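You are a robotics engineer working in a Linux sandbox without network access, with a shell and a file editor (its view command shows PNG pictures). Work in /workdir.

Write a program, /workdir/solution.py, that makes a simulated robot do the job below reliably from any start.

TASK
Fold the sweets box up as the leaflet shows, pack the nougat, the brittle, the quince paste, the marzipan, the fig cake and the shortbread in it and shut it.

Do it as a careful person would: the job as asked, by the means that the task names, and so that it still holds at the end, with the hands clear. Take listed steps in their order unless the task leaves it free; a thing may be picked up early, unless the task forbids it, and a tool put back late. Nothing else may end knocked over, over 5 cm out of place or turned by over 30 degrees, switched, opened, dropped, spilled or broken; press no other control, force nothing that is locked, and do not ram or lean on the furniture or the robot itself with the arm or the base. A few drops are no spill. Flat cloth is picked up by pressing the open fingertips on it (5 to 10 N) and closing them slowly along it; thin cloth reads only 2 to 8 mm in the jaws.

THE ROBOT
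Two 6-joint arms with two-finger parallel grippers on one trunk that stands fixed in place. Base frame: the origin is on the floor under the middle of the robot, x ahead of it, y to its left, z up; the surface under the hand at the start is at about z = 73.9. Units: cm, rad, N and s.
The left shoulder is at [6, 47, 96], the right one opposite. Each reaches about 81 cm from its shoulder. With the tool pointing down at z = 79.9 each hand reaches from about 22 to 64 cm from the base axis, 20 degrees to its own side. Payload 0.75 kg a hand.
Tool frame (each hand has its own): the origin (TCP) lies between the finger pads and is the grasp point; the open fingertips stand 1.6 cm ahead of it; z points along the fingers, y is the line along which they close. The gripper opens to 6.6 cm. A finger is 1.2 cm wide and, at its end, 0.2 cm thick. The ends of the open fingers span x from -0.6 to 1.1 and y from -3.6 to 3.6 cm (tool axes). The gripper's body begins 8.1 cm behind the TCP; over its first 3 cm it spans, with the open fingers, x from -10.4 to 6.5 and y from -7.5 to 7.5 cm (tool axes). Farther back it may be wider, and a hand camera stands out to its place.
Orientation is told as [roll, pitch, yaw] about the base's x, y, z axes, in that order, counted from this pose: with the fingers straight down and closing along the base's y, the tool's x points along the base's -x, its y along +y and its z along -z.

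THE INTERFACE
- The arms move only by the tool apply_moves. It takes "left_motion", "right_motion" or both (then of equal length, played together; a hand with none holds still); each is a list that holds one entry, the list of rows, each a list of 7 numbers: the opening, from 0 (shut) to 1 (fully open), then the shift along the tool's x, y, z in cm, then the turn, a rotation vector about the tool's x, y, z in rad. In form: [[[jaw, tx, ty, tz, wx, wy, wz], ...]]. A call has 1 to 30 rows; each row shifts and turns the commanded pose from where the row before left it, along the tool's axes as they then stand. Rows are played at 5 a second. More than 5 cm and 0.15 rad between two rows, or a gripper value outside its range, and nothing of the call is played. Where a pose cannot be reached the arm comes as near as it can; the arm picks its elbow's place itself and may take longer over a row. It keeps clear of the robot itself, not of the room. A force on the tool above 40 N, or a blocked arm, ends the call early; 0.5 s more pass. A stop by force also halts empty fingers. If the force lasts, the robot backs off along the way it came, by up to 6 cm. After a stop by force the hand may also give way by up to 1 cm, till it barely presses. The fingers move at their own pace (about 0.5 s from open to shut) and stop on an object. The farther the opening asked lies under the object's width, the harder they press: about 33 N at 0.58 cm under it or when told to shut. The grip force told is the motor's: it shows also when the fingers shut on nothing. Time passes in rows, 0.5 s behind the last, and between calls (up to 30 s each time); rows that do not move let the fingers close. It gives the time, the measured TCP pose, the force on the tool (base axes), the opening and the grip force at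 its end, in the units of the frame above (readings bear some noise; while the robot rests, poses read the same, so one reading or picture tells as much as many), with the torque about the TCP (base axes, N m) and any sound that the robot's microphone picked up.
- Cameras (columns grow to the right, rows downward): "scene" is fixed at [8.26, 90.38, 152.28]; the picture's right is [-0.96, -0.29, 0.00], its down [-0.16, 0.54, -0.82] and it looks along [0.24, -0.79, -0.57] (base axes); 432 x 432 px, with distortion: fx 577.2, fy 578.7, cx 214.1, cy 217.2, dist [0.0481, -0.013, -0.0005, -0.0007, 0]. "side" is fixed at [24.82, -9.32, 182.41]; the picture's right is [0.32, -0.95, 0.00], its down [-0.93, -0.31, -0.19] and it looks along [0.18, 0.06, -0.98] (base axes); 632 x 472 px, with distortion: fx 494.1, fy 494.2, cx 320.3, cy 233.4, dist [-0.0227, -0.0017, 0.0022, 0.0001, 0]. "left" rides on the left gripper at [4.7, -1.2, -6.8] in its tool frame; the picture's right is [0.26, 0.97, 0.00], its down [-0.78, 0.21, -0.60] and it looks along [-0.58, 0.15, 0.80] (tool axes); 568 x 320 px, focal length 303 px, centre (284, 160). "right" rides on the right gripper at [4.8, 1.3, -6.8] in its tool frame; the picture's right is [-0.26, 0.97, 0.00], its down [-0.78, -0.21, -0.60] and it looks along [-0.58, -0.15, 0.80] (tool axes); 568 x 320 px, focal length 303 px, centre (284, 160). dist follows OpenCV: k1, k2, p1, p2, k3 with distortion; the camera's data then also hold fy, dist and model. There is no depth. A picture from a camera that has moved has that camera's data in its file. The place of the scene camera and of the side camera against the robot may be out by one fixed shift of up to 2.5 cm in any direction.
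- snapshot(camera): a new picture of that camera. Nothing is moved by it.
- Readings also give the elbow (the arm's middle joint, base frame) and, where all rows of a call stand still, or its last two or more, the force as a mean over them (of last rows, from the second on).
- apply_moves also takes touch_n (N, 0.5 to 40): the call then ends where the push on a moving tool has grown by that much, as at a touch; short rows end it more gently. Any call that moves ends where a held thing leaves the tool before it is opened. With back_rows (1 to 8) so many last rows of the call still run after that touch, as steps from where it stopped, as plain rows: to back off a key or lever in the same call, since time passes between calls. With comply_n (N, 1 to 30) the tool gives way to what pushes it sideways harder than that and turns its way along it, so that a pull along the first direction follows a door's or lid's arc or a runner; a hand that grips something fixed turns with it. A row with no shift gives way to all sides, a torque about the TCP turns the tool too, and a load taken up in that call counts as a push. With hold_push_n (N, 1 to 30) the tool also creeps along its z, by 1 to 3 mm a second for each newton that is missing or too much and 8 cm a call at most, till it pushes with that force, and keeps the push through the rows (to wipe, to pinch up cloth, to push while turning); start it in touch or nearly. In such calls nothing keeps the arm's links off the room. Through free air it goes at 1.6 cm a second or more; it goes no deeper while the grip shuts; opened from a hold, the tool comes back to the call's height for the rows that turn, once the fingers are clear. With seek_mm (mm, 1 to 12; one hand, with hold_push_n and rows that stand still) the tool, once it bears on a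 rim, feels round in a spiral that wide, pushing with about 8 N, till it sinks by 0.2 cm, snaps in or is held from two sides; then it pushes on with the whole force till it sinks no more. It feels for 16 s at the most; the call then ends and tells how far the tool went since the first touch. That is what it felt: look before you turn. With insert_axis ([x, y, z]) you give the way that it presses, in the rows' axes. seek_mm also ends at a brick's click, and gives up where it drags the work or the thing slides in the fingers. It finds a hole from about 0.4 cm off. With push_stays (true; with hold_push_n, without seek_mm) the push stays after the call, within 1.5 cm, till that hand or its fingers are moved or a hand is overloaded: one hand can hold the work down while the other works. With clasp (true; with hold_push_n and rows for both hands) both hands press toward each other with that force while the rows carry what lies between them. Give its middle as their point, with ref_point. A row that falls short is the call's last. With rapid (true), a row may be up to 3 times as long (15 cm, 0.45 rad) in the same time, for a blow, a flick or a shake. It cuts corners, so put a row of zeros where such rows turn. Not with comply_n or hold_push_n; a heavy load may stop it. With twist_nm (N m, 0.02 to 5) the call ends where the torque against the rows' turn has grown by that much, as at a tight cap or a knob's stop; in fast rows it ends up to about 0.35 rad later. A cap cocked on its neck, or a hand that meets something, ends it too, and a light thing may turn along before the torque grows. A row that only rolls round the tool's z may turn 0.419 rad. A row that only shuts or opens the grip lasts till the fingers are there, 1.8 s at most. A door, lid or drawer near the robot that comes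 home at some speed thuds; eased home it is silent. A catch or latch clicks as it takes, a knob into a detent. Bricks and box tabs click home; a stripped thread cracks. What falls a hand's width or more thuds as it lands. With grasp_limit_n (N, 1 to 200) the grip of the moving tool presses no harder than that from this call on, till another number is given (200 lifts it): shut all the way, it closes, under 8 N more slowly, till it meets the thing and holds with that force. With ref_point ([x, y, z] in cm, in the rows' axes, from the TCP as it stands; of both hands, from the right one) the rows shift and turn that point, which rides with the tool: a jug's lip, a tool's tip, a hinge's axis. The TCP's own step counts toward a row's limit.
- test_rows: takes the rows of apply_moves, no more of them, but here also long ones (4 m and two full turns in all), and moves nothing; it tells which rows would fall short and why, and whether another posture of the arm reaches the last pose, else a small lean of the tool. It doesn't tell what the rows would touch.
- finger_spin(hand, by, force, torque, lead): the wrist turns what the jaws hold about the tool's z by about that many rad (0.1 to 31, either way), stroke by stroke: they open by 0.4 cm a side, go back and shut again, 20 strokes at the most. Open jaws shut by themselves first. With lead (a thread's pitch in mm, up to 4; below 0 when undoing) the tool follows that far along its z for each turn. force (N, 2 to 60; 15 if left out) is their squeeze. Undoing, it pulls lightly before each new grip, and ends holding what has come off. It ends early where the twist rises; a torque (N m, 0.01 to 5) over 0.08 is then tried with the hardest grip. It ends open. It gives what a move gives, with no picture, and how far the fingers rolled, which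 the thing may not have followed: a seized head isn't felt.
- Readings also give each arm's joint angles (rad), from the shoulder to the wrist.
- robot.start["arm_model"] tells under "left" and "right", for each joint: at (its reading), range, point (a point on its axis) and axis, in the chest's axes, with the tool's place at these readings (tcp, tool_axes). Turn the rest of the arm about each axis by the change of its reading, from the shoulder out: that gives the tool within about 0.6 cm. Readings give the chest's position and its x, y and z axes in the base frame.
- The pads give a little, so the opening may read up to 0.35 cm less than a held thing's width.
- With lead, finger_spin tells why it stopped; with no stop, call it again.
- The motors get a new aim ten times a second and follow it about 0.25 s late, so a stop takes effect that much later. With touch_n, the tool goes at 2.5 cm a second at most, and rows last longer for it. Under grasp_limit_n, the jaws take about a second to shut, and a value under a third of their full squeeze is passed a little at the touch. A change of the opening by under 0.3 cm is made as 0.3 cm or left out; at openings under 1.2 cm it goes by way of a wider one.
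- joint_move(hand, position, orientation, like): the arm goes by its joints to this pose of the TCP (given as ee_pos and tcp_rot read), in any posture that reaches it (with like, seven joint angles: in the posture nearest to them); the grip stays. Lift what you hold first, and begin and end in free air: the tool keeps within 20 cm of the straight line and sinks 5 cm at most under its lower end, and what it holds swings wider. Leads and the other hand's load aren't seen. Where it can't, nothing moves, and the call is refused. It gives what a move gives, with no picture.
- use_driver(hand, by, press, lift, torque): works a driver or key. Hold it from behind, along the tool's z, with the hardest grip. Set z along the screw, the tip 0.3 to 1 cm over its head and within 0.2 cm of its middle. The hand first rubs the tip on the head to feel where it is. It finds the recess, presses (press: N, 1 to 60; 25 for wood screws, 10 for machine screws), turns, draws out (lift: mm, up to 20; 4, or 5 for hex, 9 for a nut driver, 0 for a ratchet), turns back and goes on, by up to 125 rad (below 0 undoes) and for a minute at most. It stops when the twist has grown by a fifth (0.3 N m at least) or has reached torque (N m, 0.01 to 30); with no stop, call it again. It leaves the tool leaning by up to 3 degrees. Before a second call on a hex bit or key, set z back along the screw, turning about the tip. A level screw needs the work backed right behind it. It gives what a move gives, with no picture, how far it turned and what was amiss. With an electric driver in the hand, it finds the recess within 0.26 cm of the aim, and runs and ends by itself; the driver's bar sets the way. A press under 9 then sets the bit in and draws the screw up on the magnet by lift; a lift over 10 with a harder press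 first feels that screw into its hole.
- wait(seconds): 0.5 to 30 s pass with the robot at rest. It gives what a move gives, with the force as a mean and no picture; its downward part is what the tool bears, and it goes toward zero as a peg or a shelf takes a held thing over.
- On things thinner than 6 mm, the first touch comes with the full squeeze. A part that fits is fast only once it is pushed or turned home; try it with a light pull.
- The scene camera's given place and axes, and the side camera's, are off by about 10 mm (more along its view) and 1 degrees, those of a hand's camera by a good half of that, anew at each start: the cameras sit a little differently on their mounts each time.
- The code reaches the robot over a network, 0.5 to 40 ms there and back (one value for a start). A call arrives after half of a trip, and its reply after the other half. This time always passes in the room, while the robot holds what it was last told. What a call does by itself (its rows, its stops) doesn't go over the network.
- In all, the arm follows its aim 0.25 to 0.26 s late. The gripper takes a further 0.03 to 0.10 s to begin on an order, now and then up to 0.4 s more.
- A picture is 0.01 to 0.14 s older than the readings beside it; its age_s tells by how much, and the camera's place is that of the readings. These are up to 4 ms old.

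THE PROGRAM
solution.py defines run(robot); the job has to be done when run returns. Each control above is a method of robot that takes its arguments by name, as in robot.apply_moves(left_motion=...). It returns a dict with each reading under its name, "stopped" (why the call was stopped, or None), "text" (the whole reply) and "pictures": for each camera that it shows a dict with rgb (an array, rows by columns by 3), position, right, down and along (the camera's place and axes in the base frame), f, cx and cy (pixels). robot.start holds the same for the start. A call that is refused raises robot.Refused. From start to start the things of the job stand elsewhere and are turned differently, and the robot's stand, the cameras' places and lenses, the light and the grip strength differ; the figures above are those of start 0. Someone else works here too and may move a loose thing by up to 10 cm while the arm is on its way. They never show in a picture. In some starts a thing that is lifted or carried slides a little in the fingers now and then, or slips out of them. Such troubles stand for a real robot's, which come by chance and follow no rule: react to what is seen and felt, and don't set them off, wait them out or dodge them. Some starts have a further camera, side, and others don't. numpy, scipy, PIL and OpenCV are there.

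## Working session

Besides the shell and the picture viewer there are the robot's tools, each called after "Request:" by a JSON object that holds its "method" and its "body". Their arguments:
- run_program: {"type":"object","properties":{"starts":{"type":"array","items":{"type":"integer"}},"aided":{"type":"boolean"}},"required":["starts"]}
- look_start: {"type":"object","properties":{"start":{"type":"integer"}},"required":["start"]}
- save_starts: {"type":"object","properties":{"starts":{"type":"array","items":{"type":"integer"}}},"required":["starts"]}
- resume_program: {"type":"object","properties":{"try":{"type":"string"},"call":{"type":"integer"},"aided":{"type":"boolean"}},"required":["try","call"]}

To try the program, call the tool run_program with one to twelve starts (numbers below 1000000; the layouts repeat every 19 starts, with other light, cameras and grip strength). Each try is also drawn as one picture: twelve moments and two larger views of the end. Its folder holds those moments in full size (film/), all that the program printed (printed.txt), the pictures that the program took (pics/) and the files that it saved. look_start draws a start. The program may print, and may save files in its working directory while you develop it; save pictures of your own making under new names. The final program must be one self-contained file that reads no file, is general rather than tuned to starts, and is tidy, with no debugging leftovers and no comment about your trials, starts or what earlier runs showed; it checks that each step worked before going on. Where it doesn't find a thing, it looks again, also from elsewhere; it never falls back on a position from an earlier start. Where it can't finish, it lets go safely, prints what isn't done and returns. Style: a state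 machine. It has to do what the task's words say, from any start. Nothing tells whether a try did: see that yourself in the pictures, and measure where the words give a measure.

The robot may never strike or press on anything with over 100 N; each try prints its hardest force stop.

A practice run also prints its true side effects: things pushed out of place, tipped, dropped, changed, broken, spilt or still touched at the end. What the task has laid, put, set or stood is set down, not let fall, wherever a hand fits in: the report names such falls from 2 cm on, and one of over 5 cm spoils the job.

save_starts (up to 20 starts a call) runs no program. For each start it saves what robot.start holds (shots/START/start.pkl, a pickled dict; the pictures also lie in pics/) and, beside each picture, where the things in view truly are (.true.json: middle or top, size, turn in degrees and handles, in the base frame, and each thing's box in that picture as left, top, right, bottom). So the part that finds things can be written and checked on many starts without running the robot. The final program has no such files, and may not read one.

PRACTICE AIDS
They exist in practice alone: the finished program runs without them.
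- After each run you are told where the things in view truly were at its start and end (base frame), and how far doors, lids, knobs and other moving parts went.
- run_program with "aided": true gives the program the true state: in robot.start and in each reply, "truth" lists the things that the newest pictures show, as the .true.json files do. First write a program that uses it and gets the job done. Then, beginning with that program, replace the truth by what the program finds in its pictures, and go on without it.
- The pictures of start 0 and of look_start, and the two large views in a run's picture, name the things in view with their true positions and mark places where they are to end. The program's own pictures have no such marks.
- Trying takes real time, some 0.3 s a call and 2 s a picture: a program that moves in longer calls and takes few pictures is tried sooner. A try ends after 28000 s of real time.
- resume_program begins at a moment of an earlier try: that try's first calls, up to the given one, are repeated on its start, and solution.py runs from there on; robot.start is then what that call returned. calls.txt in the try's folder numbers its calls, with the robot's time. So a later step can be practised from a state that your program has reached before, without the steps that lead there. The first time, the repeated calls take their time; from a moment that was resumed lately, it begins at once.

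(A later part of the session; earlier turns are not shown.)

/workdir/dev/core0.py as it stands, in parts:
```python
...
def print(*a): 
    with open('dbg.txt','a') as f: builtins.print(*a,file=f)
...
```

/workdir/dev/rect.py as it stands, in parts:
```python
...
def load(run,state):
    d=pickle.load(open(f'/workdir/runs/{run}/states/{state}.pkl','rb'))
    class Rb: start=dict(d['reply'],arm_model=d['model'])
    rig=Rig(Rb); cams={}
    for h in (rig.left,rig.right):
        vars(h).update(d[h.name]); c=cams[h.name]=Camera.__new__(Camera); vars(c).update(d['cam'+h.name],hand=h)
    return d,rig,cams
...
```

```bash
cd /workdir; cat src/a_motion.py
```

```text
"""Folds the sweets box as its leaflet shows, packs the six sweets in it and shuts it.

Lengths are in cm, forces in N and angles in degrees, except for joint angles and rotation vectors (rad).
Points are in the base frame, but with z counted from the table top. The box has axes of its own: u points away
from the robot, v from the lid towards the front wall.
"""
from collections import Counter, namedtuple
from contextlib import suppress

import cv2
import numpy as np
from numpy.linalg import norm
from scipy.ndimage import map_coordinates
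from scipy.optimize import least_squares
from scipy.spatial.transform import Rotation

UP = np.array([0.0, 0.0, 1.0])
ZERO = np.zeros(3)
TABLE = 73.9 * UP
TOOL_DOWN = np.diag([-1.0, 1.0, -1.0])
OPEN = 6.6


class Trouble(Exception):
    """A step has not worked."""


class Refusal(Trouble):
    """A move is not possible, and nothing has moved."""


class Slip(Trouble):
    """A move has ended because something left the fingers."""


# ---------------------------------------------------------------------------------------------------- geometry

def vec(*values):
    return np.array(values, float)


def unit(v):
    return np.asarray(v, float) / norm(v)


def cos(angle):
    return np.cos(np.radians(angle))


def sin(angle):
    return np.sin(np.radians(angle))


def angle_of(x, y):
    return np.degrees(np.arctan2(y, x))


def arc(a, b, angle):
    """The direction that lies by the angle from a towards b."""
    return a * cos(angle) + b * sin(angle)


def spin(w):
    """The matrix of a rotation vector."""
    return cv2.Rodrigues(np.asarray(w, float))[0]


def turned(axis, angle):
    return spin(np.radians(angle) * np.asarray(axis, float))


def rotvec(R):
    return Rotation.from_matrix(R).as_rotvec()


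def tool_axes(along, closing):
    """The orientation of a tool that points along one direction and closes as nearly as it can along another."""
    z = unit(along)
    y = unit(closing - z * (closing @ z))
    return np.column_stack([np.cross(y, z), y, z])


def leaning(heading, lean, closing):
    """The orientation of a tool that points down and, by the lean, towards the heading."""
    return tool_axes(arc(-UP, unit(heading), lean), closing)


def flipped(R):
    return R * vec(-1, -1, 1)


# ------------------------------------------------------------------------------------------------------ motion

JOINTS = [0, 1, 3, 4, 5, 6]
TIP = vec(0.33, 0, 1.51)
BACKLASH = np.radians([0.05, 0.65, 0.35, 0.22, 0.22, 0.25])
STIFFNESS = vec(50, 300, 250, 9, 40, 10)
BODY = np.array([[x * s, y * t, z] for x, y in ((1, 2.5), (0, 7.5)) for t in (1, -1) for z in (-9.7, -12.7)
                 for s in (-10.4, 6.5)])
STAND_EDGE, STAND_TOP = 18.0, 9.1


class Arm:
    """Kinematics of one arm."""

    def __init__(self, model, chest):
        origin = np.asarray(chest) - TABLE
        self.rest = np.array(model['at'])[JOINTS]
        self.points = np.array(model['point'])[JOINTS] + origin
        self.axes = np.array([unit(a) for a in np.array(model['axis'])[JOINTS]])
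        self.low, self.high = np.array(model['range'])[JOINTS].T
        self.tcp = np.array(model['tcp']) + origin
        left, _, right = np.linalg.svd(np.array(model['tool_axes']).T)
        self.tool = left @ right
        self.shoulder = self.points[1]

    def forward(self, q):
        """The place and orientation of the TCP, and the Jacobian."""
        R, t, axes, points = np.eye(3), ZERO, [], []
        for axis, point, angle in zip(self.axes, self.points, q - self.rest):
            axes.append(R @ axis)
            points.append(R @ point + t)
            Q = spin(axis * angle)
            R, t = R @ Q, t + R @ (point - Q @ point)
        p, axes = R @ self.tcp + t, np.array(axes)
        return p, R @ self.tool, np.vstack([np.cross(axes, p - np.array(points)).T, axes.T])

    def inverse(self, p, R, q, calm=0):
        """The joints near q for a pose, and the error left. `calm` keeps a straight wrist from spinning."""
        weights, roll, brake = vec(3, 3, 3, 20, 20, 20), q[3], np.diag([0, 0, 0, calm, 0, 0])
        for _ in range(30):
            at, Q, J = self.forward(q)
            error, J = np.r_[p - at, rotvec(R @ Q.T)] * weights, J * weights[:, None]
            step = np.linalg.solve(J.T @ J + 0.3 * np.eye(6) + brake, J.T @ error + brake[3] * (roll - q[3]))
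            before, q = q, np.clip(q + step * min(1, 0.5 / (np.abs(step).max() + 1e-9)), self.low, self.high)
            if np.abs(q - before).max() < 3e-5:
                break
        allowed = (1.5 if abs(q[4]) < 0.4 else 0.3) if calm else 0
        return q, norm(error[:3]) / 3 + max(0, norm(error[3:]) - allowed)

    def guess(self, p, R):
        """Joints for a pose with the elbow up and the forearm rolled little."""
        wrist = p - 20 * R[:, 2]
        q = vec(np.arctan2(*(wrist - self.shoulder)[1::-1]), 0.4, 1.3, 0, 0, 0)
        for _ in range(12):
            at, Q, J = self.forward(q)
            J = (J[:3] + np.cross(J[3:].T, -20 * Q[:, 2]).T)[:, :3]
            step = np.linalg.solve(J.T @ J + 4 * np.eye(3), J.T @ (wrist - at + 20 * Q[:, 2]))
            q[:3] = np.clip(q[:3] + np.clip(step, -0.4, 0.4), self.low[:3], self.high[:3])
        _, Q, J = self.forward(q)
        x, y = J[3:, 3], J[3:, 4]
        frame, sense = np.column_stack([x, y, np.cross(x, y)]), np.sign(x @ J[3:, 5])
        q[3:] = Rotation.from_matrix(frame.T @ R @ Q.T @ frame).as_euler('XYX') * [1, 1, sense]
        if abs(q[3]) > 2.2:
            q[3:] = q[3] - np.pi * np.sign(q[3]), -q[4], q[5] - np.pi * np.sign(q[5])
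        if abs(q[4]) < 0.1:
            q[3:] = 0, q[4] * np.cos(q[3]), (q[5] + q[3] * sense + np.pi) % (2 * np.pi) - np.pi
        return q


class Hand:
    """Moves the point between the fingertips through waypoints.

    A waypoint is a dict; what it leaves out stays as it is. p, R: place and orientation; f, m: the force and moment
    to exert, got by aiming the soft joints beyond the pose; jaw: the opening; ramp: change the opening gradually;
    n: the least number of rows.
    """

    def __init__(self, rig, name):
        self.rig, self.name = rig, name
        self.arm = Arm(rig.robot.start['arm_model'][name], rig.reply['chest position'])
        self.offsets, self.bias = np.zeros(6), np.zeros(6)
        self.jaw = min(OPEN, self.opening())
        self.anchor()

    def reading(self, what):
        return np.array(self.rig.reply[f'{self.name}_{what}'])

    def opening(self):
        return float(self.reading('opening'))

    def force(self):
        return self.reading('force')

    def joints(self):
        R = Rotation.from_euler('xyz', self.reading('tcp_rot')).as_matrix() @ TOOL_DOWN
        return self.arm.inverse(self.reading('ee_pos') - TABLE, R, self.reading('joint angles')[JOINTS])[0]

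    def pose_at(self, q):
        p, R, _ = self.arm.forward(q + self.offsets)
        return p + R @ TIP, R

    def pose(self):
        return self.pose_at(self.joints())

    def heading(self, p):
        """The level direction from the shoulder to a point."""
        return unit((p - self.arm.shoulder) * vec(1, 1, 0))

    def anchor(self):
        """Takes the measured pose as the commanded one, as the robot does after a stop."""
        self.q = self.sent = self.joints()
        self.slack, self.f, self.m = np.zeros(6), ZERO, ZERO
        self.p, self.R = self.pose_at(self.q)

    def solve(self, p, R, q, calm=5):
        q, error = self.arm.inverse(p - R @ TIP, R, q + self.offsets, calm)
        return q - self.offsets, error

    def posture(self, p, R):
        q = self.arm.guess(p - R @ TIP, R)
        return self.solve(p, R, q - self.offsets, 5 * (abs(q[4]) < 0.1))

    def margin(self, way, roll_cost=0.15):
        """How easily the arm follows the poses: far from joint limits, stand and table. Below -5: not at all."""
        p, R = way[0]['p'], way[0]['R']
        (q, error), least, rolled = self.posture(p, R), 0.5, 0
        for point in way:
            turn = rotvec(R.T @ point['R'])
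            for t in np.linspace(0, 1, int(norm(turn) / 0.25) + 2)[1:]:
                if error > 0.1:
                    return -10 - error
                roll, at, Q = q[3], p + t * (point['p'] - p), R @ spin(t * turn)
                q, error = self.solve(at, Q, q)
                body = at + BODY @ Q.T
                room = min(np.maximum(body[:, 0] - STAND_EDGE, body[:, 2] - STAND_TOP).min(), body[:, 2].min())
                least = min(least, (q - self.arm.low).min(), (self.arm.high - q).min(), 0.2 * room)
                rolled += abs(q[3] - roll)
            p, R = point['p'], point['R']
        return least - roll_cost * rolled if error < 0.1 else -10 - error

    def easiest(self, way_for, options):
        """The option whose way has the best margin."""
        margins = [self.margin(way_for(option)) for option in options]
        if max(margins) < -5:
            raise Trouble(f'the {self.name} hand cannot reach')
        return options[int(np.argmax(margins))]

    def rows_to(self, q):
        (a, Ra, _), (b, Rb, _), self.sent = self.arm.forward(self.sent), self.arm.forward(q), q
        shift, turn = Ra.T @ (b - a), rotvec(Ra.T @ Rb)
        n = int(max(1, np.ceil(norm(shift) / 4.9), np.ceil(norm(turn) / 0.149)))
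        jaw = np.clip(self.jaw / OPEN, 0, 1)
        return [np.r_[jaw, spin(-turn * i / n) @ shift / n, turn / n].tolist() for i in range(n)]

    def plan(self, way):
        rows, before = [], dict(vars(self))
        for point in way:
            p, R, f = point.get('p', self.p), point.get('R', self.R), point.get('f', self.f)
            m, jaw = point.get('m', ZERO if 'f' in point else self.m), point.get('jaw', self.jaw)
            turn, first_jaw = rotvec(self.R.T @ R), self.jaw
            n = int(max(point.get('n', 1), np.ceil(norm(p - self.p) / 3 - 1e-6), np.ceil(norm(turn) / 0.14 - 1e-6)))
            for t in np.arange(1, n + 1) / n:
                Q = self.R @ spin(turn * t)
                q, error = self.solve(self.p + t * (p - self.p), Q, self.q)
                if error > 0.1 + 1.2 * (abs(q[4]) < 0.2):
                    q, error = self.solve(self.p + t * (p - self.p), Q, q, 0)
                if error > 0.1 + 1.2 * (abs(q[4]) < 0.2):
                    vars(self).update(before)
                    raise Refusal(f'the {self.name} hand cannot reach {p.round(1)}')
                self.slack, self.q = np.clip(self.slack + 4 * (q - self.q), -BACKLASH, BACKLASH), q
                self.jaw = first_jaw + t * (jaw - first_jaw) if point.get('ramp') else jaw
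                force = self.f + t * (f - self.f)
                moment = self.m + t * (m - self.m) + np.cross(Q @ TIP, force) / 100
                give = self.arm.forward(q)[2].T @ np.r_[force / 100, moment] / STIFFNESS
                rows += self.rows_to(q + self.slack + self.bias + give)
            self.p, self.R, self.f, self.m = p, R, f, m
        return rows

    def move(self, *way, **options):
        self.rig.play({self: self.plan(way)}, **options)

    def trim(self, times=2):
        """Takes out the error by which the joints have come to rest off their aim. Only in free air."""
        for _ in range(times):
            q = self.joints()
            p, R = self.pose_at(q)
            if norm(p - self.p) < 0.1 and norm(rotvec(R @ self.R.T)) < 0.007:
                return
            if norm(p - self.p) > 2.5:
                raise Trouble(f'the {self.name} hand fell short')
            error = self.q - q
            self.slack = np.where(np.abs(error) > 0.001, np.sign(error) * BACKLASH, self.slack)
            self.bias = np.clip(self.bias + 0.8 * error, -0.04, 0.04)
            self.move({})

    def jump(self, point, detour=True):
        """Goes to a waypoint in free air by the joints; if the robot finds no way, by a detour through a higher posture."""
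        q, error = self.posture(point['p'], point['R'])
        if error > 0.1:
            raise Trouble(f"the {self.name} hand cannot reach {point['p'].round(1)}")
        try:
            self.swing(q)
        except Refusal:
            if not detour:
                raise
            self.swing((self.q + q) / 2 - vec(0, 0.2, 0, 0, 0, 0))
            self.swing(q)
        self.p, self.R = point['p'], point['R']

    def swing(self, q):
        slack = np.clip(4 * (q - self.q), -BACKLASH, BACKLASH)
        sent = q + self.bias + slack
        p, R, _ = self.arm.forward(sent)
        self.rig.call('joint_move', hand=self.name, position=(p + TABLE).tolist(), like=np.insert(sent, 2, 0).tolist(),
                      orientation=Rotation.from_matrix(R @ TOOL_DOWN).as_euler('xyz').tolist())
        self.q, self.sent, self.slack, self.f, self.m = q, sent, slack, ZERO, ZERO
        self.p, self.R = self.pose_at(q)

    def rise(self, height, jaw=None):
        """Goes straight up or, at the end of its reach, up and towards the shoulder."""
        jaw, missing = self.jaw if jaw is None else jaw, max(0, height - self.p[2])
        if missing < 1 and abs(jaw - self.jaw) < 0.1:
            return None
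        for inwards in (0, 0.3, 0.7):
            with suppress(Refusal):
                p = self.p + missing * (UP - inwards * self.heading(self.p))
                return self.move(dict(p=p, f=ZERO, jaw=jaw), grasp_limit_n=200)
        raise Trouble(f'the {self.name} hand cannot rise')

    def hover(self, point, jaw, clear):
        """Comes to rest exactly at a waypoint, by way of a clear height unless it is close by."""
        if norm(rotvec(self.R.T @ point['R'])) > 0.6 or norm((point['p'] - self.p)[:2]) > 6:
            self.rise(clear, jaw)
            self.jump(dict(point, p=point['p'] + max(0, clear - point['p'][2]) * UP))
        self.move(dict(point, jaw=jaw, f=ZERO))
        self.trim()

    def pinch(self, point, jaw, clear, run=5):
        """Goes along the fingers onto a piece of card and grips its faces."""
        self.hover(dict(p=point['p'] - run * point['R'][:, 2], R=point['R']), jaw, clear)
        self.move(dict(p=point['p'], n=3), dict(n=2), dict(jaw=0, n=3), grasp_limit_n=200)
        self.check_pinch()

    def check_pinch(self):
        if not 0.09 < self.opening() < 1.3:
            raise Trouble(f'the {self.name} hand does not hold the card')

    def release(self, jaw, back):
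        """Opens and backs out along the fingers. Card that springs out of the grip may stop this for a moment."""
        goal = dict(p=self.p - back * self.R[:, 2], R=self.R, f=ZERO)
        for way in ([dict(jaw=jaw, n=3), goal], [dict(goal, jaw=jaw, n=6)]):
            with suppress(Trouble):
                return self.move(*way, grasp_limit_n=200)
        return self.move(dict(goal, jaw=jaw, n=6))


class Rig:
    """The robot's two hands and its latest reply."""

    def __init__(self, robot):
        self.robot, self.reply = robot, dict(robot.start)
        self.left, self.right = Hand(self, 'left'), Hand(self, 'right')
        self.heard = ''

    def call(self, control, **arguments):
        try:
            reply = getattr(self.robot, control)(**arguments)
        except self.robot.Refused as refusal:
            raise Refusal(f'{control} was refused: {refusal}') from None
        self.reply.update(reply)
        self.heard += ''.join(line for line in reply['text'].splitlines() if line.startswith('heard'))
        cut_short = [hand for hand in (self.left, self.right)
                     if reply['stopped'] or f'{hand.name} hand out of reach' in reply['text']]
        for hand in cut_short:
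            hand.anchor()
        if cut_short:
            reason = reply['stopped'] or 'out of reach'
            raise (Slip if 'left the tool' in reason else Trouble)(f'{control} ended early: {reason}')
        return reply

    def play(self, rows, **options):
        for first in range(0, max(map(len, rows.values())), 30):
            motions = {f'{hand.name}_motion': [part[first:first + 30]] for hand, part in rows.items()}
            self.call('apply_moves', **motions, **options)

    def together(self, ways):
        """The hands pass their waypoints at the same moments."""
        rows = {hand: [] for hand in ways}
        for points in zip(*ways.values()):
            for hand, point in zip(rows, points):
                rows[hand] += hand.plan([point])
            count = max(map(len, rows.values()))
            for hand, part in rows.items():
                part += [[hand.jaw / OPEN] + [0.0] * 6] * (count - len(part))
        self.play(rows)
```

```bash
cd /workdir; sed -n 1,135p src/b_vision.py; cat dev/harness.py
```

```text
# ----------------------------------------------------------------------------------------------------- the box

Panel = namedtuple('Panel', 'name parent hinge outward outline')
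SIDES = {'near': -1, 'far': 1}
CARD = 0.3
FLOOR, WALL, LID = 10.15, 4.9, 19.3
EAR_CREASE, WING_CREASE = 9.85, 9.7


def blank_panels():
    """The panels of the flat blank in box axes, each after the one that it is hinged to."""
    def strip(name, parent, *half):
        hinge = half[0][1]
        outline = np.array([*half, *[(-u, v) for u, v in half[::-1]]])
        return Panel(name, parent, vec(0, hinge, 0), vec(0, np.sign(hinge), 0), outline)

    panels = [strip('floor', None, (10.15, -10.15), (10.15, 10.15)),
              strip('front wall', 'floor', (10.25, 10.15), (10.25, 15.05)),
              strip('wall top', 'front wall', (9.85, 15.05), (9.85, 15.65)),
              strip('inner wall', 'wall top', (9.85, 15.65), (9.85, 20.37)),
              strip('back wall', 'floor', (10.15, -10.15), (10.15, -15.05)),
              strip('lid', 'back wall', (9.7, -15.05), (9.7, -34.35)),
              strip('flap', 'lid', (9.27, -34.35), (8.1, -38.49))]
    for side, s in SIDES.items():
        def part(name, parent, hinge, outward, *outline):
            return Panel(f'{side} {name}', parent, vec(*hinge, 0), vec(*outward, 0), np.array(outline) * [s, 1])

        panels += [part('side', 'floor', (s * FLOOR, 0), (s, 0),
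                        (10.15, -9.85), (15.04, -9.85), (15.04, 9.85), (10.15, 9.85)),
                   part('front ear', f'{side} side', (0, EAR_CREASE), (0, 1),
                        (10.46, 9.85), (14.85, 9.85), (14.85, 13.85), (13.9, 15.77), (10.46, 15.77)),
                   part('back ear', f'{side} side', (0, -EAR_CREASE), (0, -1),
                        (10.46, -9.85), (14.85, -9.85), (14.85, -13.47), (13.9, -15.45), (10.46, -15.45)),
                   part('wing', 'lid', (s * WING_CREASE, 0), (s, 0), (9.7, -15.4), (10.27, -15.68), (11.6, -16.6),
                        (12.95, -18.43), (13.82, -20.3), (13.82, -32.2), (9.7, -33.75))]
    return panels


PANELS = blank_panels()
BOX_KEYS = ['x', 'y', 'yaw'] + [panel.name for panel in PANELS[1:]]


def spins(axis, angles):
    return Rotation.from_rotvec(np.outer(np.radians(angles), axis)).as_matrix()


def box_faces(states, eye):
    """For rows of values in the order of BOX_KEYS: the corners of each panel's face towards the eye."""
    frames = {'floor': (spins(UP, states[:, 2]), np.c_[states[:, :2], np.full(len(states), CARD / 2)])}
    for panel, angles in zip(PANELS[1:], states[:, 3:].T):
        (R, t), Q = frames[panel.parent], spins(np.cross(panel.outward, UP), angles)
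        frames[panel.name] = R @ Q, t + np.einsum('nij,nj->ni', R, panel.hinge - Q @ panel.hinge)
    faces = []
    for panel in PANELS:
        R, t = frames[panel.name]
        corners = t[:, None] + np.einsum('nij,kj->nki', R[:, :, :2], panel.outline)
        facing = np.tanh(((eye - t) * R[:, :, 2]).sum(1))
        faces.append(corners + (CARD / 2 * facing[:, None] * R[:, :, 2])[:, None])
    return faces


class Box(dict):
    """What is known of the box: its place, its yaw and the angle of each crease."""

    def __init__(self, **known):
        super().__init__(dict.fromkeys(BOX_KEYS, 0.0), **known)

    def placed(self, x, y, yaw):
        return Box(**{**self, 'x': x, 'y': y, 'yaw': yaw})

    @property
    def pose(self):
        return vec(self['x'], self['y'], self['yaw'])

    @property
    def axes(self):
        return turned(UP, self['yaw'])

    @property
    def U(self):
        return self.axes[:, 0]

    @property
    def V(self):
        return self.axes[:, 1]

    def at(self, u, v, z):
        return vec(self['x'], self['y'], 0) + self.axes @ vec(u, v, z)

    def local(self, p):
        return self.axes.T @ (p - self.at(0, 0, 0))


# ------------------------------------------------------------------------------------------------------ vision

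FINGER = np.array([[-0.5, 0, 1.6], [0.5, 0, 1.6], [0.5, 0.17, 1.6], [-0.5, 0.17, 1.6],
                   [-1.42, 0.25, -1], [1.27, 0.16, -1], [1.0, 1.33, -1], [-1.42, 0.9, -1]])
FINGER_ROOT = np.array([[-3, 0.6, -5.5], [1.9, 3.4, -5.5], [2.4, 0.5, -5.5], [-3, 3.4, -5.5], [2, 2, -3],
                        [2.8, 3.4, -4.5]])
CARD_TINT = vec(0.06, 0.15)


def search(score, mean, spread, rounds=8, count=90):
    """Maximises a score of rows of values by drawing them ever closer round the best ones."""
    random, best = np.random.default_rng(0), mean
    for _ in range(rounds):
        trials = np.vstack([best, mean + spread * random.normal(size=(count, len(mean)))])
        elite = trials[np.argsort(-score(trials))[:max(10, count // 12)]]
        best, mean, spread = elite[0], elite.mean(0), 0.75 * elite.std(0) + 0.25 * spread
    return best


def soft_step(x, width):
    return 0.5 + 0.5 * np.tanh(x / width)


def pixels(image, points, order=1):
    return map_coordinates(image, [points[..., 1], points[..., 0]], order=order, mode='constant')


def tints(rgb):
    """Log ratios of red to green and of green to blue: they hardly change with shade or exposure."""
    logs = np.log(rgb + 2.0)
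    return logs[..., :2] - logs[..., 1:]


class Camera:
    """A hand camera: its mount, measured from the fingertips, and the colour cast of its pictures."""

    def __init__(self, hand):
        self.hand = hand
        picture = hand.rig.call('snapshot', camera=hand.name)['pictures'][hand.name]
        p, R = hand.pose()


# ---- development harness (not part of the final program)
import pickle, time, os, traceback
RESUME = None
STOP = None
np.set_printoptions(precision=2, suppress=True, linewidth=220, legacy='1.25')
def dbg(*a):
    with open('dbg.txt', 'a') as f: f.write(' '.join(map(str, a)) + '\n')
TRUE = {'near': 'right', 'far': 'left'}
def true_name(k):
    w = k.split(); n = ' '.join(TRUE.get(x, x) for x in w)
    return 'lid flap' if k == 'flap' else n.replace('wing', 'lid wing')
def short(k): return ''.join(w[0] for w in k.split())
class Spy:
    def __init__(s, robot, start): s.r, s.start, s.Refused, s.n, s.job, s.truth, s.pics = robot, start, robot.Refused, 0, None, {}, 0
    def __getattr__(s, control):
        def call(**k):
            s.n += 1
            try: r = getattr(s.r, control)(**k)
            except s.Refused as e: s.n -= 1; dbg('-', control, 'REFUSED', e); raise
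            fr = [f.name for f in traceback.extract_stack()[:-1] if f.name not in ('call', 'play', 'move', 'step', 'run', '<module>', '<listcomp>', '<lambda>')][-2:]
            if control == 'snapshot':
                s.truth = {t['name'].replace('sweets box ', ''): t for t in r.get('truth', [])}; s.pics += 1
                pickle.dump(dict(cam=k['camera'], pic=r['pictures'][k['camera']], read={a: b for a, b in r.items() if a not in ('pictures', 'text', 'truth')}, truth=s.truth), open(f'snaps/{s.n}.pkl', 'wb'))
            elif s.job:
                s.job.rig.reply.update(r); out = []
                for h in (s.job.left, s.job.right):
                    if h.name + '_motion' in k or k.get('hand') == h.name:
                        p, R = h.pose(); e = '' if 'hand' in k else f'e{(p - h.p).round(1)}'
                        out.append(f"{h.name[0]}{s.job.box.local(p).round(1)}{e} F{h.force().round().astype(int)} j{h.opening()} g{h.reading('finger_force')}")
                dbg(s.n, f"{r['time_s']:.0f}s", '.'.join(fr), *out, r['stopped'] or '', *[l for l in r['text'].splitlines() if not l.startswith(('left_', 'right_', 'time_s', 'chest', 'left joints', 'right joints', 'stops so far'))])
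            return r
        return call
def true_state(T):
    b = T.get('sweets box'); out = f"{b['centre'][:2]} {(b['yaw']) % 360 - 180:.1f} t{b.get('tilt')}" if b else ''
    return out + ' ' + ' '.join(f"{short(k)}={T[true_name(k)]['now']:.0f}" for k in BOX_KEYS[3:] if abs(T.get(true_name(k), {}).get('now', 0)) > 1)
HAND = ('offsets', 'bias', 'jaw', 'q', 'sent', 'slack', 'f', 'm', 'p', 'R')
def run(robot):
    os.makedirs('snaps', exist_ok=True); os.makedirs('states', exist_ok=True); t0 = time.time()
    saved = RESUME and min([dict(pickle.load(open('/workdir/runs/%s/states/%d.pkl' % r, 'rb')), call=r[1]) for r in RESUME],
                           key=lambda d: abs(d['reply']['time_s'] - robot.start['time_s']) + norm(vec(*d['reply']['right_ee_pos']) - robot.start['right_ee_pos']))
    spy = Spy(robot, dict(robot.start, **({**saved['reply'], 'arm_model': saved['model']} if saved else {})))
    job = spy.job = Job(spy)
    if saved:
        spy.n = saved['call']; job.box = Box(**saved['box']); job.index, job.failures, job.held_down, job.rig.heard = saved['rest']
        job.index = job.states.index(saved['state']) if saved['state'] in job.states else job.index
        job.sweets = {k: Sighting(*v) for k, v in saved['sweets'].items()}
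        for h in (job.left, job.right):
            vars(h).update(saved[h.name]); c = job.cameras[h.name] = Camera.__new__(Camera); vars(c).update(saved['cam' + h.name], hand=h)
        if saved['state'][0] != 'pack': job.view = True
    edges = BoxFit.by_edges
    def by_edges(fit, *a):
        edges(fit, *a)
        if fit.keys: dbg(f"   fit {spy.n} q{fit.quality:.2f} n{fit.matched} d{fit.doubt():.1f}", *[f'{short(k)}={v:.1f}' for k, v in fit.values().items()], '| TRUE', true_state(spy.truth))
        return fit
    BoxFit.by_edges = by_edges
    G = Job.step.__globals__; finder, cal = G['find_sweet'], G['calibrate']
    def find(view, sweet, *a):
        f = finder(view, sweet, *a); n = [k for k, v in SWEETS.items() if v is sweet][0]; t = spy.truth.get(n)
        dbg(f'   sweet {spy.n} {n} {f.p.round(1)} {f.yaw:.0f} s{f.score:.2f}', *(['err', (f.p - t['centre'])[:2].round(1), round((f.yaw - t['yaw'] + 90) % 180 - 90), 'tilt', t.get('tilt')] if t else []))
        return f
    def calib(views, box):
        r = cal(views, box); dbg('   calibrated', r, len(views), box.pose, '| TRUE', true_state(spy.truth), *[np.degrees(h.offsets).round(1) for h in (job.left, job.right)]); return r
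    G['find_sweet'], G['calibrate'] = find, calib
    G['print'] = lambda *a: (dbg('!!!', *a), __import__('builtins').print(*[str(x)[:130] for x in a]))
    try:
        while EXP(job, spy) if EXP else True:
            state = job.states[job.index]
            d = dict(model=spy.start['arm_model'], reply={k: v for k, v in job.rig.reply.items() if k not in ('pictures', 'truth')}, box=dict(job.box), state=state,
                     rest=(job.index, job.failures, job.held_down and tuple(job.held_down), job.rig.heard), sweets={k: tuple(v) for k, v in job.sweets.items()})
            for h in (job.left, job.right):
                d[h.name] = {k: getattr(h, k) for k in HAND}
                if h.name in job.cameras: d['cam' + h.name] = {k: v for k, v in vars(job.cameras[h.name]).items() if k != 'hand'}
            pickle.dump(d, open(f'states/{spy.n}.pkl', 'wb'))
            dbg(f"=== {state} call {spy.n} sim {job.rig.reply['time_s']:.0f} real {time.time() - t0:.0f} at {time.strftime('%H:%M:%S')} pics {spy.pics}")
            if STOP and state[:len(STOP)] == STOP or sum(job.failures.values()) >= MAXFAIL or not job.step(): break
    except Exception as e:
        dbg(traceback.format_exc()); print('CRASH', repr(e))
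    finally:
        dbg(f"=== end call {spy.n} sim {job.rig.reply['time_s']:.0f} real {time.time() - t0:.0f} at {time.strftime('%H:%M:%S')}")
MAXFAIL = 99
EXP = None
def peek(job, *cams, need='wall top'):
    for cam in cams or ('scene', 'left', 'right'):
        job.rig.robot.snapshot(camera=cam)
        if need in job.rig.robot.truth: break
    T = job.rig.robot.truth; dbg('   peek', job.rig.robot.n, cam, true_state(T), *[f"{short(k)}:{T[k]['now']}" for k in ('front wall', 'wall top', 'inner wall') if k in T])
```

```bash
cd /workdir; ls runs | tail -12; cut -c1-260 runs/103_start5/dbg.txt | tail -70
```

```text
098_start3
099_start12
099_start3
099_start5
099_start9
100_start0
100_start12
100_start16
100_start5
101_start5
102_start16
103_start5
355 542s jump.swing r[-2.1 -2.6 18.2] F[ 4  3 -1] j0.0 g25.4 
356 544s hold_floor.hover r[-1.9 -2.6  4.8]e[ 0.1 -0.1  0.3] F[0 0 3] j0.0 g25.2 
357 545s hover.trim r[-1.8 -2.5  4.6]e[ 0.2 -0.   0.1] F[0 0 3] j0.0 g25.5 
358 546s hover.trim r[-2.1 -2.5  4.5]e[-0.1 -0.  -0.1] F[-3 -2  1] j0.0 g25.7 
359 547s roll_in.hold_floor r[-2.1 -2.5  0.5]e[-0.1 -0.  -0. ] F[ 1  1 13] j0.0 g26.0 
360 548s roll_in.hold_floor r[-2.1 -2.5  0.5]e[-0.1 -0.  -0. ] F[ 1  2 17] j0.0 g25.9 
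361 550s jump.swing l[-4.6 12.6 11.8] F[-2  4  1] j6.6 g0.0 
362 551s fork.hover l[-4.4 12.5  6.5]e[ 0.1 -0.   0. ] F[ 1 -1  1] j6.6 g0.1 
363 556s roll_in.fork l[-4.7  8.8  5. ]e[-0.2 -0.  -0.1] F[-2  2  7] j3.67 g1.5 
364 558s roll_in.fork l[-4.6  8.8  5. ]e[-0.1 -0.   0. ] F[-2  2 16] j3.7 g3.0 
365 559s roll_in.fork l[-4.7  9.9  2.9]e[-0.2  1.1 -2. ] F[-1  2  1] j3.7 g1.8 
366 560s roll_in.fork l[-5.1 10.1  1. ]e[-0.6  0.8 -1.7] F[0 1 4] j2.67 g2.0 
367 561s roll_in.fork l[-5.2  9.9  0.3]e[-0.6  0.6 -0.7] F[-6 11 13] j2.55 g0.0 
368 562s roll_in.fork l[-5.2  9.7  0.5]e[-0.7 -0.2 -0.5] F[-2  3 -2] j1.7 g2.6 
369 564s seat_tabs.p r[ 3.7 -2.5  8.3]e[-0.3  0.  -0.2] F[ 1  0 -3] j0.0 g26.2 
370 568s seat_tabs.p r[ 7.9 11.1  6.7]e[-0.4 -0.  -0.4] F[-3 -2  3] j0.0 g25.8 
371 569s trim.p r[ 8.1 11.1  6.8]e[-0.2 -0.  -0.3] F[ 6  3 -3] j0.0 g25.7 
372 570s trim.p r[ 8.2 11.   6.9]e[-0.1 -0.1 -0.2] F[ 6  3 -3] j0.0 g25.7 
373 572s press.p r[ 8.  11.2  5.9]e[-0.3  0.1  0.5] F[-1  3 25] j0.0 g26.2 
   peek 374 scene [34.7, -11.9] -1.0 t0 fw=90 wt=52 iw=118 ns=88 nfe=90 nbe=92 fs=88 ffe=90 fw:90.0 wt:52.4 iw:118.1
375 574s seat_tabs.p l[-4.6 10.2  0.5]e[-0.1  0.4 -0.5] F[-4  9  5] j0.88 g13.1 
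   peek 376 scene [34.8, -12.0] -1.0 t0 fw=90 wt=59 iw=121 ns=88 nfe=90 nbe=92 fs=88 ffe=90 fw:90.5 wt:58.6 iw:120.8
377 576s seat_tabs.p l[-4.6 10.2  0.5]e[-0.1  0.4 -0.5] F[-4  8  3] j0.85 g23.0 
   peek 378 scene [34.8, -12.0] -1.0 t0 fw=90 wt=59 iw=120 ns=88 nfe=90 nbe=92 fs=88 ffe=90 fw:90.5 wt:58.9 iw:120.5
379 577s bear.p r[ 7.6 11.   5.5]e[-0.6 -0.1  0. ] F[-2  3 32] j0.0 g25.6 
   peek 380 scene [34.8, -12.0] -1.0 t0 fw=90 wt=59 iw=120 ns=88 nfe=90 nbe=92 fs=88 ffe=90 fw:90.5 wt:59.0 iw:120.4
381 578s seat_tabs.p r[ 8.5 11.1  6.6]e[0.2 0.  0.1] F[ 5  5 -1] j0.0 g25.4 
   peek 382 scene [34.8, -12.1] -1.0 t0 fw=90 wt=59 iw=120 ns=88 nfe=90 nbe=92 fs=88 ffe=90 fw:90.5 wt:59.2 iw:120.2
383 580s seat_tabs.p l[-4.6 10.   0.5]e[-0.1  0.2 -0.5] F[-3  6  2] j1.77 g2.6 
   peek 384 scene [34.8, -11.9] -1.0 t0 fw=90 wt=51 iw=118 ns=88 nfe=90 nbe=92 fs=88 ffe=90 fw:90.0 wt:50.6 iw:118.2
385 582s press.p r[ 8.1 11.1  5.9]e[-0.2  0.   0.5] F[-5 -1 27] j0.0 g26.0 
   peek 386 scene [34.9, -11.8] -1.0 t0 fw=90 wt=51 iw=118 ns=88 nfe=90 nbe=92 fs=87 ffe=90 fw:90.0 wt:50.6 iw:118.4
387 585s seat_tabs.p l[-4.5 10.3  0.5]e[-0.   0.5 -0.5] F[-2  4  2] j0.88 g13.0 
   peek 388 scene [34.9, -11.9] 0.0 t0 fw=90 wt=59 iw=121 ns=88 nfe=90 nbe=92 fs=88 ffe=90 fw:90.5 wt:58.8 iw:120.6
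389 587s seat_tabs.p l[-4.5 10.3  0.5]e[-0.   0.5 -0.5] F[-4  9  2] j0.85 g22.5 
   peek 390 scene [35.0, -11.9] 0.0 t0 fw=90 wt=59 iw=120 ns=88 nfe=90 nbe=92 fs=88 ffe=90 fw:90.5 wt:59.0 iw:120.4
391 588s bear.p r[ 7.8 11.   5.4]e[-0.5 -0.1 -0. ] F[-2  5 30] j0.0 g25.5 
   peek 392 scene [35.0, -11.9] 0.0 t0 fw=90 wt=59 iw=120 ns=88 nfe=90 fs=88 ffe=90 fbe=90 fw:90.5 wt:59.1 iw:120.4
393 589s seat_tabs.p r[ 8.5 11.1  6.6]e[ 0.2 -0.   0.1] F[ 6  4 -2] j0.0 g25.9 
   peek 394 scene [34.9, -12.0] 0.0 t0 fw=90 wt=59 iw=120 ns=88 nfe=90 nbe=92 fs=88 ffe=90 fw:90.5 wt:59.3 iw:120.1
395 590s seat_tabs.p l[-4.6 10.1  0.5]e[-0.1  0.2 -0.5] F[-3  5  1] j1.8 g2.4 
   peek 396 scene [34.9, -11.8] -1.0 t0 fw=90 wt=51 iw=118 ns=88 nfe=90 nbe=92 fs=88 ffe=90 fw:89.9 wt:50.8 iw:117.8
397 592s press.p r[ 8.2 11.   5.9]e[-0.1 -0.   0.4] F[-4  2 26] j0.0 g25.8 
   peek 398 scene [35.0, -11.8] 0.0 t0 fw=90 wt=51 iw=118 ns=88 nfe=90 nbe=92 fs=87 ffe=90 fw:90.0 wt:50.8 iw:118.0
399 593s bear.p r[ 7.9 11.   5.5]e[-0.4 -0.1  0.1] F[-2  2 30] j0.0 g25.8 
   peek 400 scene [35.0, -11.8] 0.0 t0 fw=90 wt=51 iw=118 ns=88 nfe=90 nbe=92 fs=87 ffe=90 fw:90.0 wt:50.8 iw:118.0
401 596s seat_tabs.p l[-4.5 10.3  0.5]e[-0.   0.5 -0.5] F[0 2 4] j0.88 g15.4 
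   peek 402 scene [35.0, -11.8] 0.0 t0 fw=90 wt=59 iw=121 ns=88 nfe=90 fs=88 ffe=90 fbe=90 fw:90.5 wt:58.6 iw:120.7
403 598s seat_tabs.p l[-4.5 10.3  0.4]e[-0.   0.5 -0.6] F[-2  5  3] j0.85 g23.5 
   peek 404 scene [35.0, -11.9] 0.0 t0 fw=90 wt=59 iw=120 ns=88 nfe=90 fs=88 ffe=90 fbe=90 fw:90.5 wt:59.2 iw:120.2
405 600s seat_tabs.p r[ 8.6 11.   6.5]e[ 0.3 -0.1  0.1] F[ 6  4 -1] j0.0 g25.7 
   peek 406 scene [35.1, -11.9] 0.0 t0 fw=90 wt=59 iw=120 ns=88 nfe=90 nbe=92 fs=88 ffe=90 fw:90.5 wt:59.3 iw:120.1
407 601s seat_tabs.p l[-4.6 10.2  0.5]e[-0.1  0.4 -0.5] F[-1  4  1] j1.77 g2.4 
   peek 408 scene [35.0, -11.6] -1.0 t0 fw=90 wt=51 iw=118 ns=88 nfe=90 nbe=92 fs=88 ffe=90 fw:89.9 wt:51.1 iw:117.8
409 603s seat_tabs.p r[ 8.4  3.1 19.3]e[ 0.1  0.  -0.1] F[ 5  3 -2] j0.0 g25.4 
410 605s roll_in.release l[-4.5 10.1 12.2]e[-0.   0.3 -0.8] F[ 0  0 -2] j6.58 g0.1 
411 607s _run_code.roll_in l[-4.8 25.9 14.8]e[ 0.   0.  -0.2] F[ 4 -5  0] j6.58 g0.1 
412 608s picture.rise r[ 8.3  3.1 22.7]e[ 0.   0.  -0.1] F[ 0  0 -3] j6.6 g0.0 
413 610s jump.swing r[-9.9 11.6 23.7] F[-3 -6 -1] j6.6 g0.1 
   fit 414 q0.62 n144 d1.7 x=34.8 y=-11.8 y=-1.1 fw=52.2 | TRUE [35.0, -11.7] -1.0 t0 fw=51 wt=31 iw=73 ns=79 nfe=83 nbe=92 fs=79 ffe=80
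   fit 414 q0.57 n136 d1.7 x=34.8 y=-11.6 y=-1.2 fw=51.3 | TRUE [35.0, -11.7] -1.0 t0 fw=51 wt=31 iw=73 ns=79 nfe=83 nbe=92 fs=79 ffe=80
415 612s jump.swing r[-14.1   4.1  23.7] F[2 6 0] j6.6 g0.0 
   fit 416 q0.67 n168 d1.8 x=35.2 y=-12.2 y=-1.3 fw=33.4 | TRUE [35.0, -11.7] -1.0 t0 fw=51 wt=31 iw=73 bw=25 ns=79 nfe=83 nbe=92 ffe=80
!!! roll_in: the front has sprung open
417 614s jump.swing r[ -1.4 -35.8  24.4] F[4 0 1] j6.6 g0.0 
418 615s let_go.release l[-6.1 25.5 18.8]e[-0.1  0.2 -0.2] F[ 0  0 -4] j6.58 g0.0 
419 616s let_go.rise l[-6.1 25.5 19.8]e[-0.1  0.2 -0.2] F[ 0  0 -2] j6.58 g0.1 
420 617s jump.swing l[-4.2 48.1 20.3] F[ 4 -2  0] j6.58 g0.1 
=== ('roll_in',) call 420 sim 617 real 363 at 20:07:14 pics 23
=== end call 420 sim 617 real 363 at 20:07:14
```

```bash
cd /workdir; cat > dev/tq.py <<'E'
import pickle,sys,glob,numpy as np
np.set_printoptions(precision=2,suppress=True,linewidth=200)
d=sys.argv[1]
for f in sorted(glob.glob(f'runs/{d}/snaps/*.pkl'),key=lambda s:int(s.split('/')[-1][:-4])):
    s=pickle.load(open(f,'rb')); r=s['read']; n=int(f.split('/')[-1][:-4])
    if int(sys.argv[2])<=n<=int(sys.argv[3]):
        print(n,s['cam'],'R',r['right_ee_pos'],r['right_tcp_rot'],r['right_force'],r['right_torque'],'| L',r['left_force'],r['left_torque'])
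E
python3 dev/tq.py 103_start5 374 408; ls runs/103_start5/ runs/103_start5/pics | head -40; cat dev/pics.py
```

```text
runs/103_start5/:
calls.txt
dbg.txt
film
film.png
pics
printed.txt
snaps
solution.py
states

runs/103_start5/pics:
361_right.json
361_right.png
389_scene.json
389_scene.png
390_left.json
390_left.png
400_right.json
400_right.png
422_scene.json
422_scene.png
424_scene.json
424_scene.png
426_scene.json
426_scene.png
428_scene.json
428_scene.png
430_scene.json
430_scene.png
432_scene.json
432_scene.png
434_scene.json
434_scene.png
436_scene.json
436_scene.png
438_scene.json
438_scene.png
440_scene.json
440_scene.png
"""python3 dev/pics.py run:call ... -> view/a.png"""
import sys,pickle,glob,cv2,numpy as np
ims=[]
for a in sys.argv[1:]:
    r,c=a.split(':'); d=glob.glob(f'/workdir/runs/{r}')[0]
    for k in c.split(','):
        im=pickle.load(open(f'{d}/snaps/{k}.pkl','rb'))['pic']['rgb'].copy(); cv2.putText(im,f'{r}:{k}',(4,14),0,.5,(255,0,0),1); ims.append(im)
while len(ims)%2: ims.append(ims[0]*0)
cv2.imwrite('/workdir/view/a.png',np.vstack([np.hstack(ims[i:i+2]) for i in range(0,len(ims),2)])[...,::-1])Traceback (most recent call last):
  File "/workdir/dev/tq.py", line 7, in <module>
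    print(n,s['cam'],'R',r['right_ee_pos'],r['right_tcp_rot'],r['right_force'],r['right_torque'],'| L',r['left_force'],r['left_torque'])
                         ~^^^^^^^^^^^^^^^^
KeyError: 'right_ee_pos'
```

```bash
cd /workdir; python3 -c "
import pickle
s=pickle.load(open('runs/103_start5/snaps/380.pkl','rb')); print(s['read'].keys()); 
import json
for k,t in s['truth'].items(): print(k,t)
" | cut -c1-330 | head -40; sed -n 425,432p runs/103_start5/calls.txt | cut -c1-400
```

```text
dict_keys(['stopped', 'taken'])
sweets box {'name': 'sweets box', 'centre': [34.8, -12.0, 74.1], 'size': [20.3, 20.3, 0.3], 'yaw': 179.0, 'tilt': 0, 'foot_top_z': [73.9, 74.2]}
nougat {'name': 'nougat', 'centre': [31.7, 8.5, 74.8], 'size': [9.0, 3.8, 1.8], 'yaw': -4.0, 'tilt': 0, 'foot_top_z': [73.9, 75.7]}
inside {'name': 'sweets box inside', 'top': [34.8, -12.2, 74.2], 'size': [17.6, 16.6], 'yaw': 179.0}
brittle {'name': 'brittle', 'centre': [39.5, 14.3, 74.8], 'size': [8.5, 3.0, 1.8], 'yaw': -22.0, 'tilt': 0, 'foot_top_z': [73.9, 75.7]}
quince paste {'name': 'quince paste', 'centre': [49.0, 2.0, 74.8], 'size': [6.0, 4.2, 1.9], 'yaw': -13.0, 'tilt': 0, 'foot_top_z': [73.9, 75.8]}
marzipan {'name': 'marzipan', 'centre': [49.0, 9.7, 74.8], 'size': [6.2, 3.6, 1.9], 'yaw': -10.0, 'tilt': 0, 'foot_top_z': [73.9, 75.8]}
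fig cake {'name': 'fig cake', 'centre': [57.2, 6.5, 74.8], 'size': [5.2, 4.4, 1.9], 'yaw': -11.0, 'tilt': 0, 'foot_top_z': [73.9, 75.8]}
shortbread {'name': 'shortbread', 'centre': [57.0, 18.2, 74.8], 'size': [5.0, 4.0, 1.9], 'yaw': 21.0, 'tilt': 0, 'foot_top_z': [73.9, 75.8]}
right front ear {'name': 'sweets box right front ear', 'centre': [27.6, -2.1, 76.6], 'handles': [[29.9, -2.2, 76.3]], 'moves': 'turns', 'axis': [0.04, 0.0, -1.0], 'pivot': [24.7, -2.1, 76.6], 'now': 90.0, 'shut_open': [90.0, 0.0]}
left front ear {'name': 'sweets box left front ear', 'centre': [42.2, -2.3, 76.6], 'handles': [[39.9, -2.3, 75.7]], 'moves': 'turns', 'axis': [0.04, 0.0, 1.0], 'pivot': [45.2, -2.3, 76.6], 'now': 90.0, 'shut_open': [90.0, 0.0]}
front wall {'name': 'sweets box front wall', 'centre': [34.9, -1.9, 76.5], 'moves': 'turns', 'axis': [1.0, -0.01, 0.0], 'pivot': [34.9, -1.9, 74.1], 'now': 90.5, 'shut_open': [90.0, 0.0]}
inner wall {'name': 'sweets box inner wall', 'centre': [34.9, -2.5, 76.9], 'handles': [[34.9, -2.5, 75.3]], 'moves': 'turns', 'axis': [1.0, -0.01, 0.0], 'pivot': [34.9, -2.5, 79.3], 'now': 120.4, 'shut_open': [90.0, 0.0]}
wall top {'name': 'sweets box wall top', 'centre': [34.9, -2.2, 79.1], 'moves': 'turns', 'axis': [1.0, -0.01, 0.0], 'pivot': [34.9, -1.9, 79.0], 'now': 59.0, 'shut_open': [90.0, 0.0]}
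left side {'name': 'sweets box left side', 'centre': [45.0, -12.1, 76.5], 'moves': 'turns', 'axis': [-0.01, -1.0, 0.0], 'pivot': [45.0, -12.1, 74.0], 'now': 87.7, 'shut_open': [90.0, 0.0]}
right side {'name': 'sweets box right side', 'centre': [24.6, -11.9, 76.5], 'moves': 'turns', 'axis': [0.01, 1.0, 0.0], 'pivot': [24.7, -11.9, 74.1], 'now': 87.8, 'shut_open': [90.0, 0.0]}
right back ear {'name': 'sweets box right back ear', 'centre': [27.2, -21.7, 76.6], 'handles': [[29.3, -21.6, 76.3]], 'moves': 'turns', 'axis': [-0.04, 0.0, 1.0], 'pivot': [24.4, -21.7, 76.6], 'now': 92.0, 'shut_open': [90.0, 0.0]}
```

```bash
cd /workdir; python3 -c "
import cv2,numpy as np,glob
fs=sorted(glob.glob('runs/103_start5/film/*')); print(fs)
im=cv2.imread('runs/103_start5/pics/428_scene.png'); print(im.shape)
cv2.imwrite('view/a.png',cv2.resize(im,None,fx=2.5,fy=2.5,interpolation=cv2.INTER_CUBIC))
"
```

```text
['runs/103_start5/film/00_485s.png', 'runs/103_start5/film/01_524s.png', 'runs/103_start5/film/02_572s.png', 'runs/103_start5/film/03_576s.png', 'runs/103_start5/film/04_578s.png', 'runs/103_start5/film/05_582s.png', 'runs/103_start5/film/06_587s.png', 'runs/103_start5/film/07_589s.png', 'runs/103_start5/film/08_592s.png', 'runs/103_start5/film/09_596s.png', 'runs/103_start5/film/10_600s.png', 'runs/103_start5/film/11_617s.png']
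(432, 432, 3)
```

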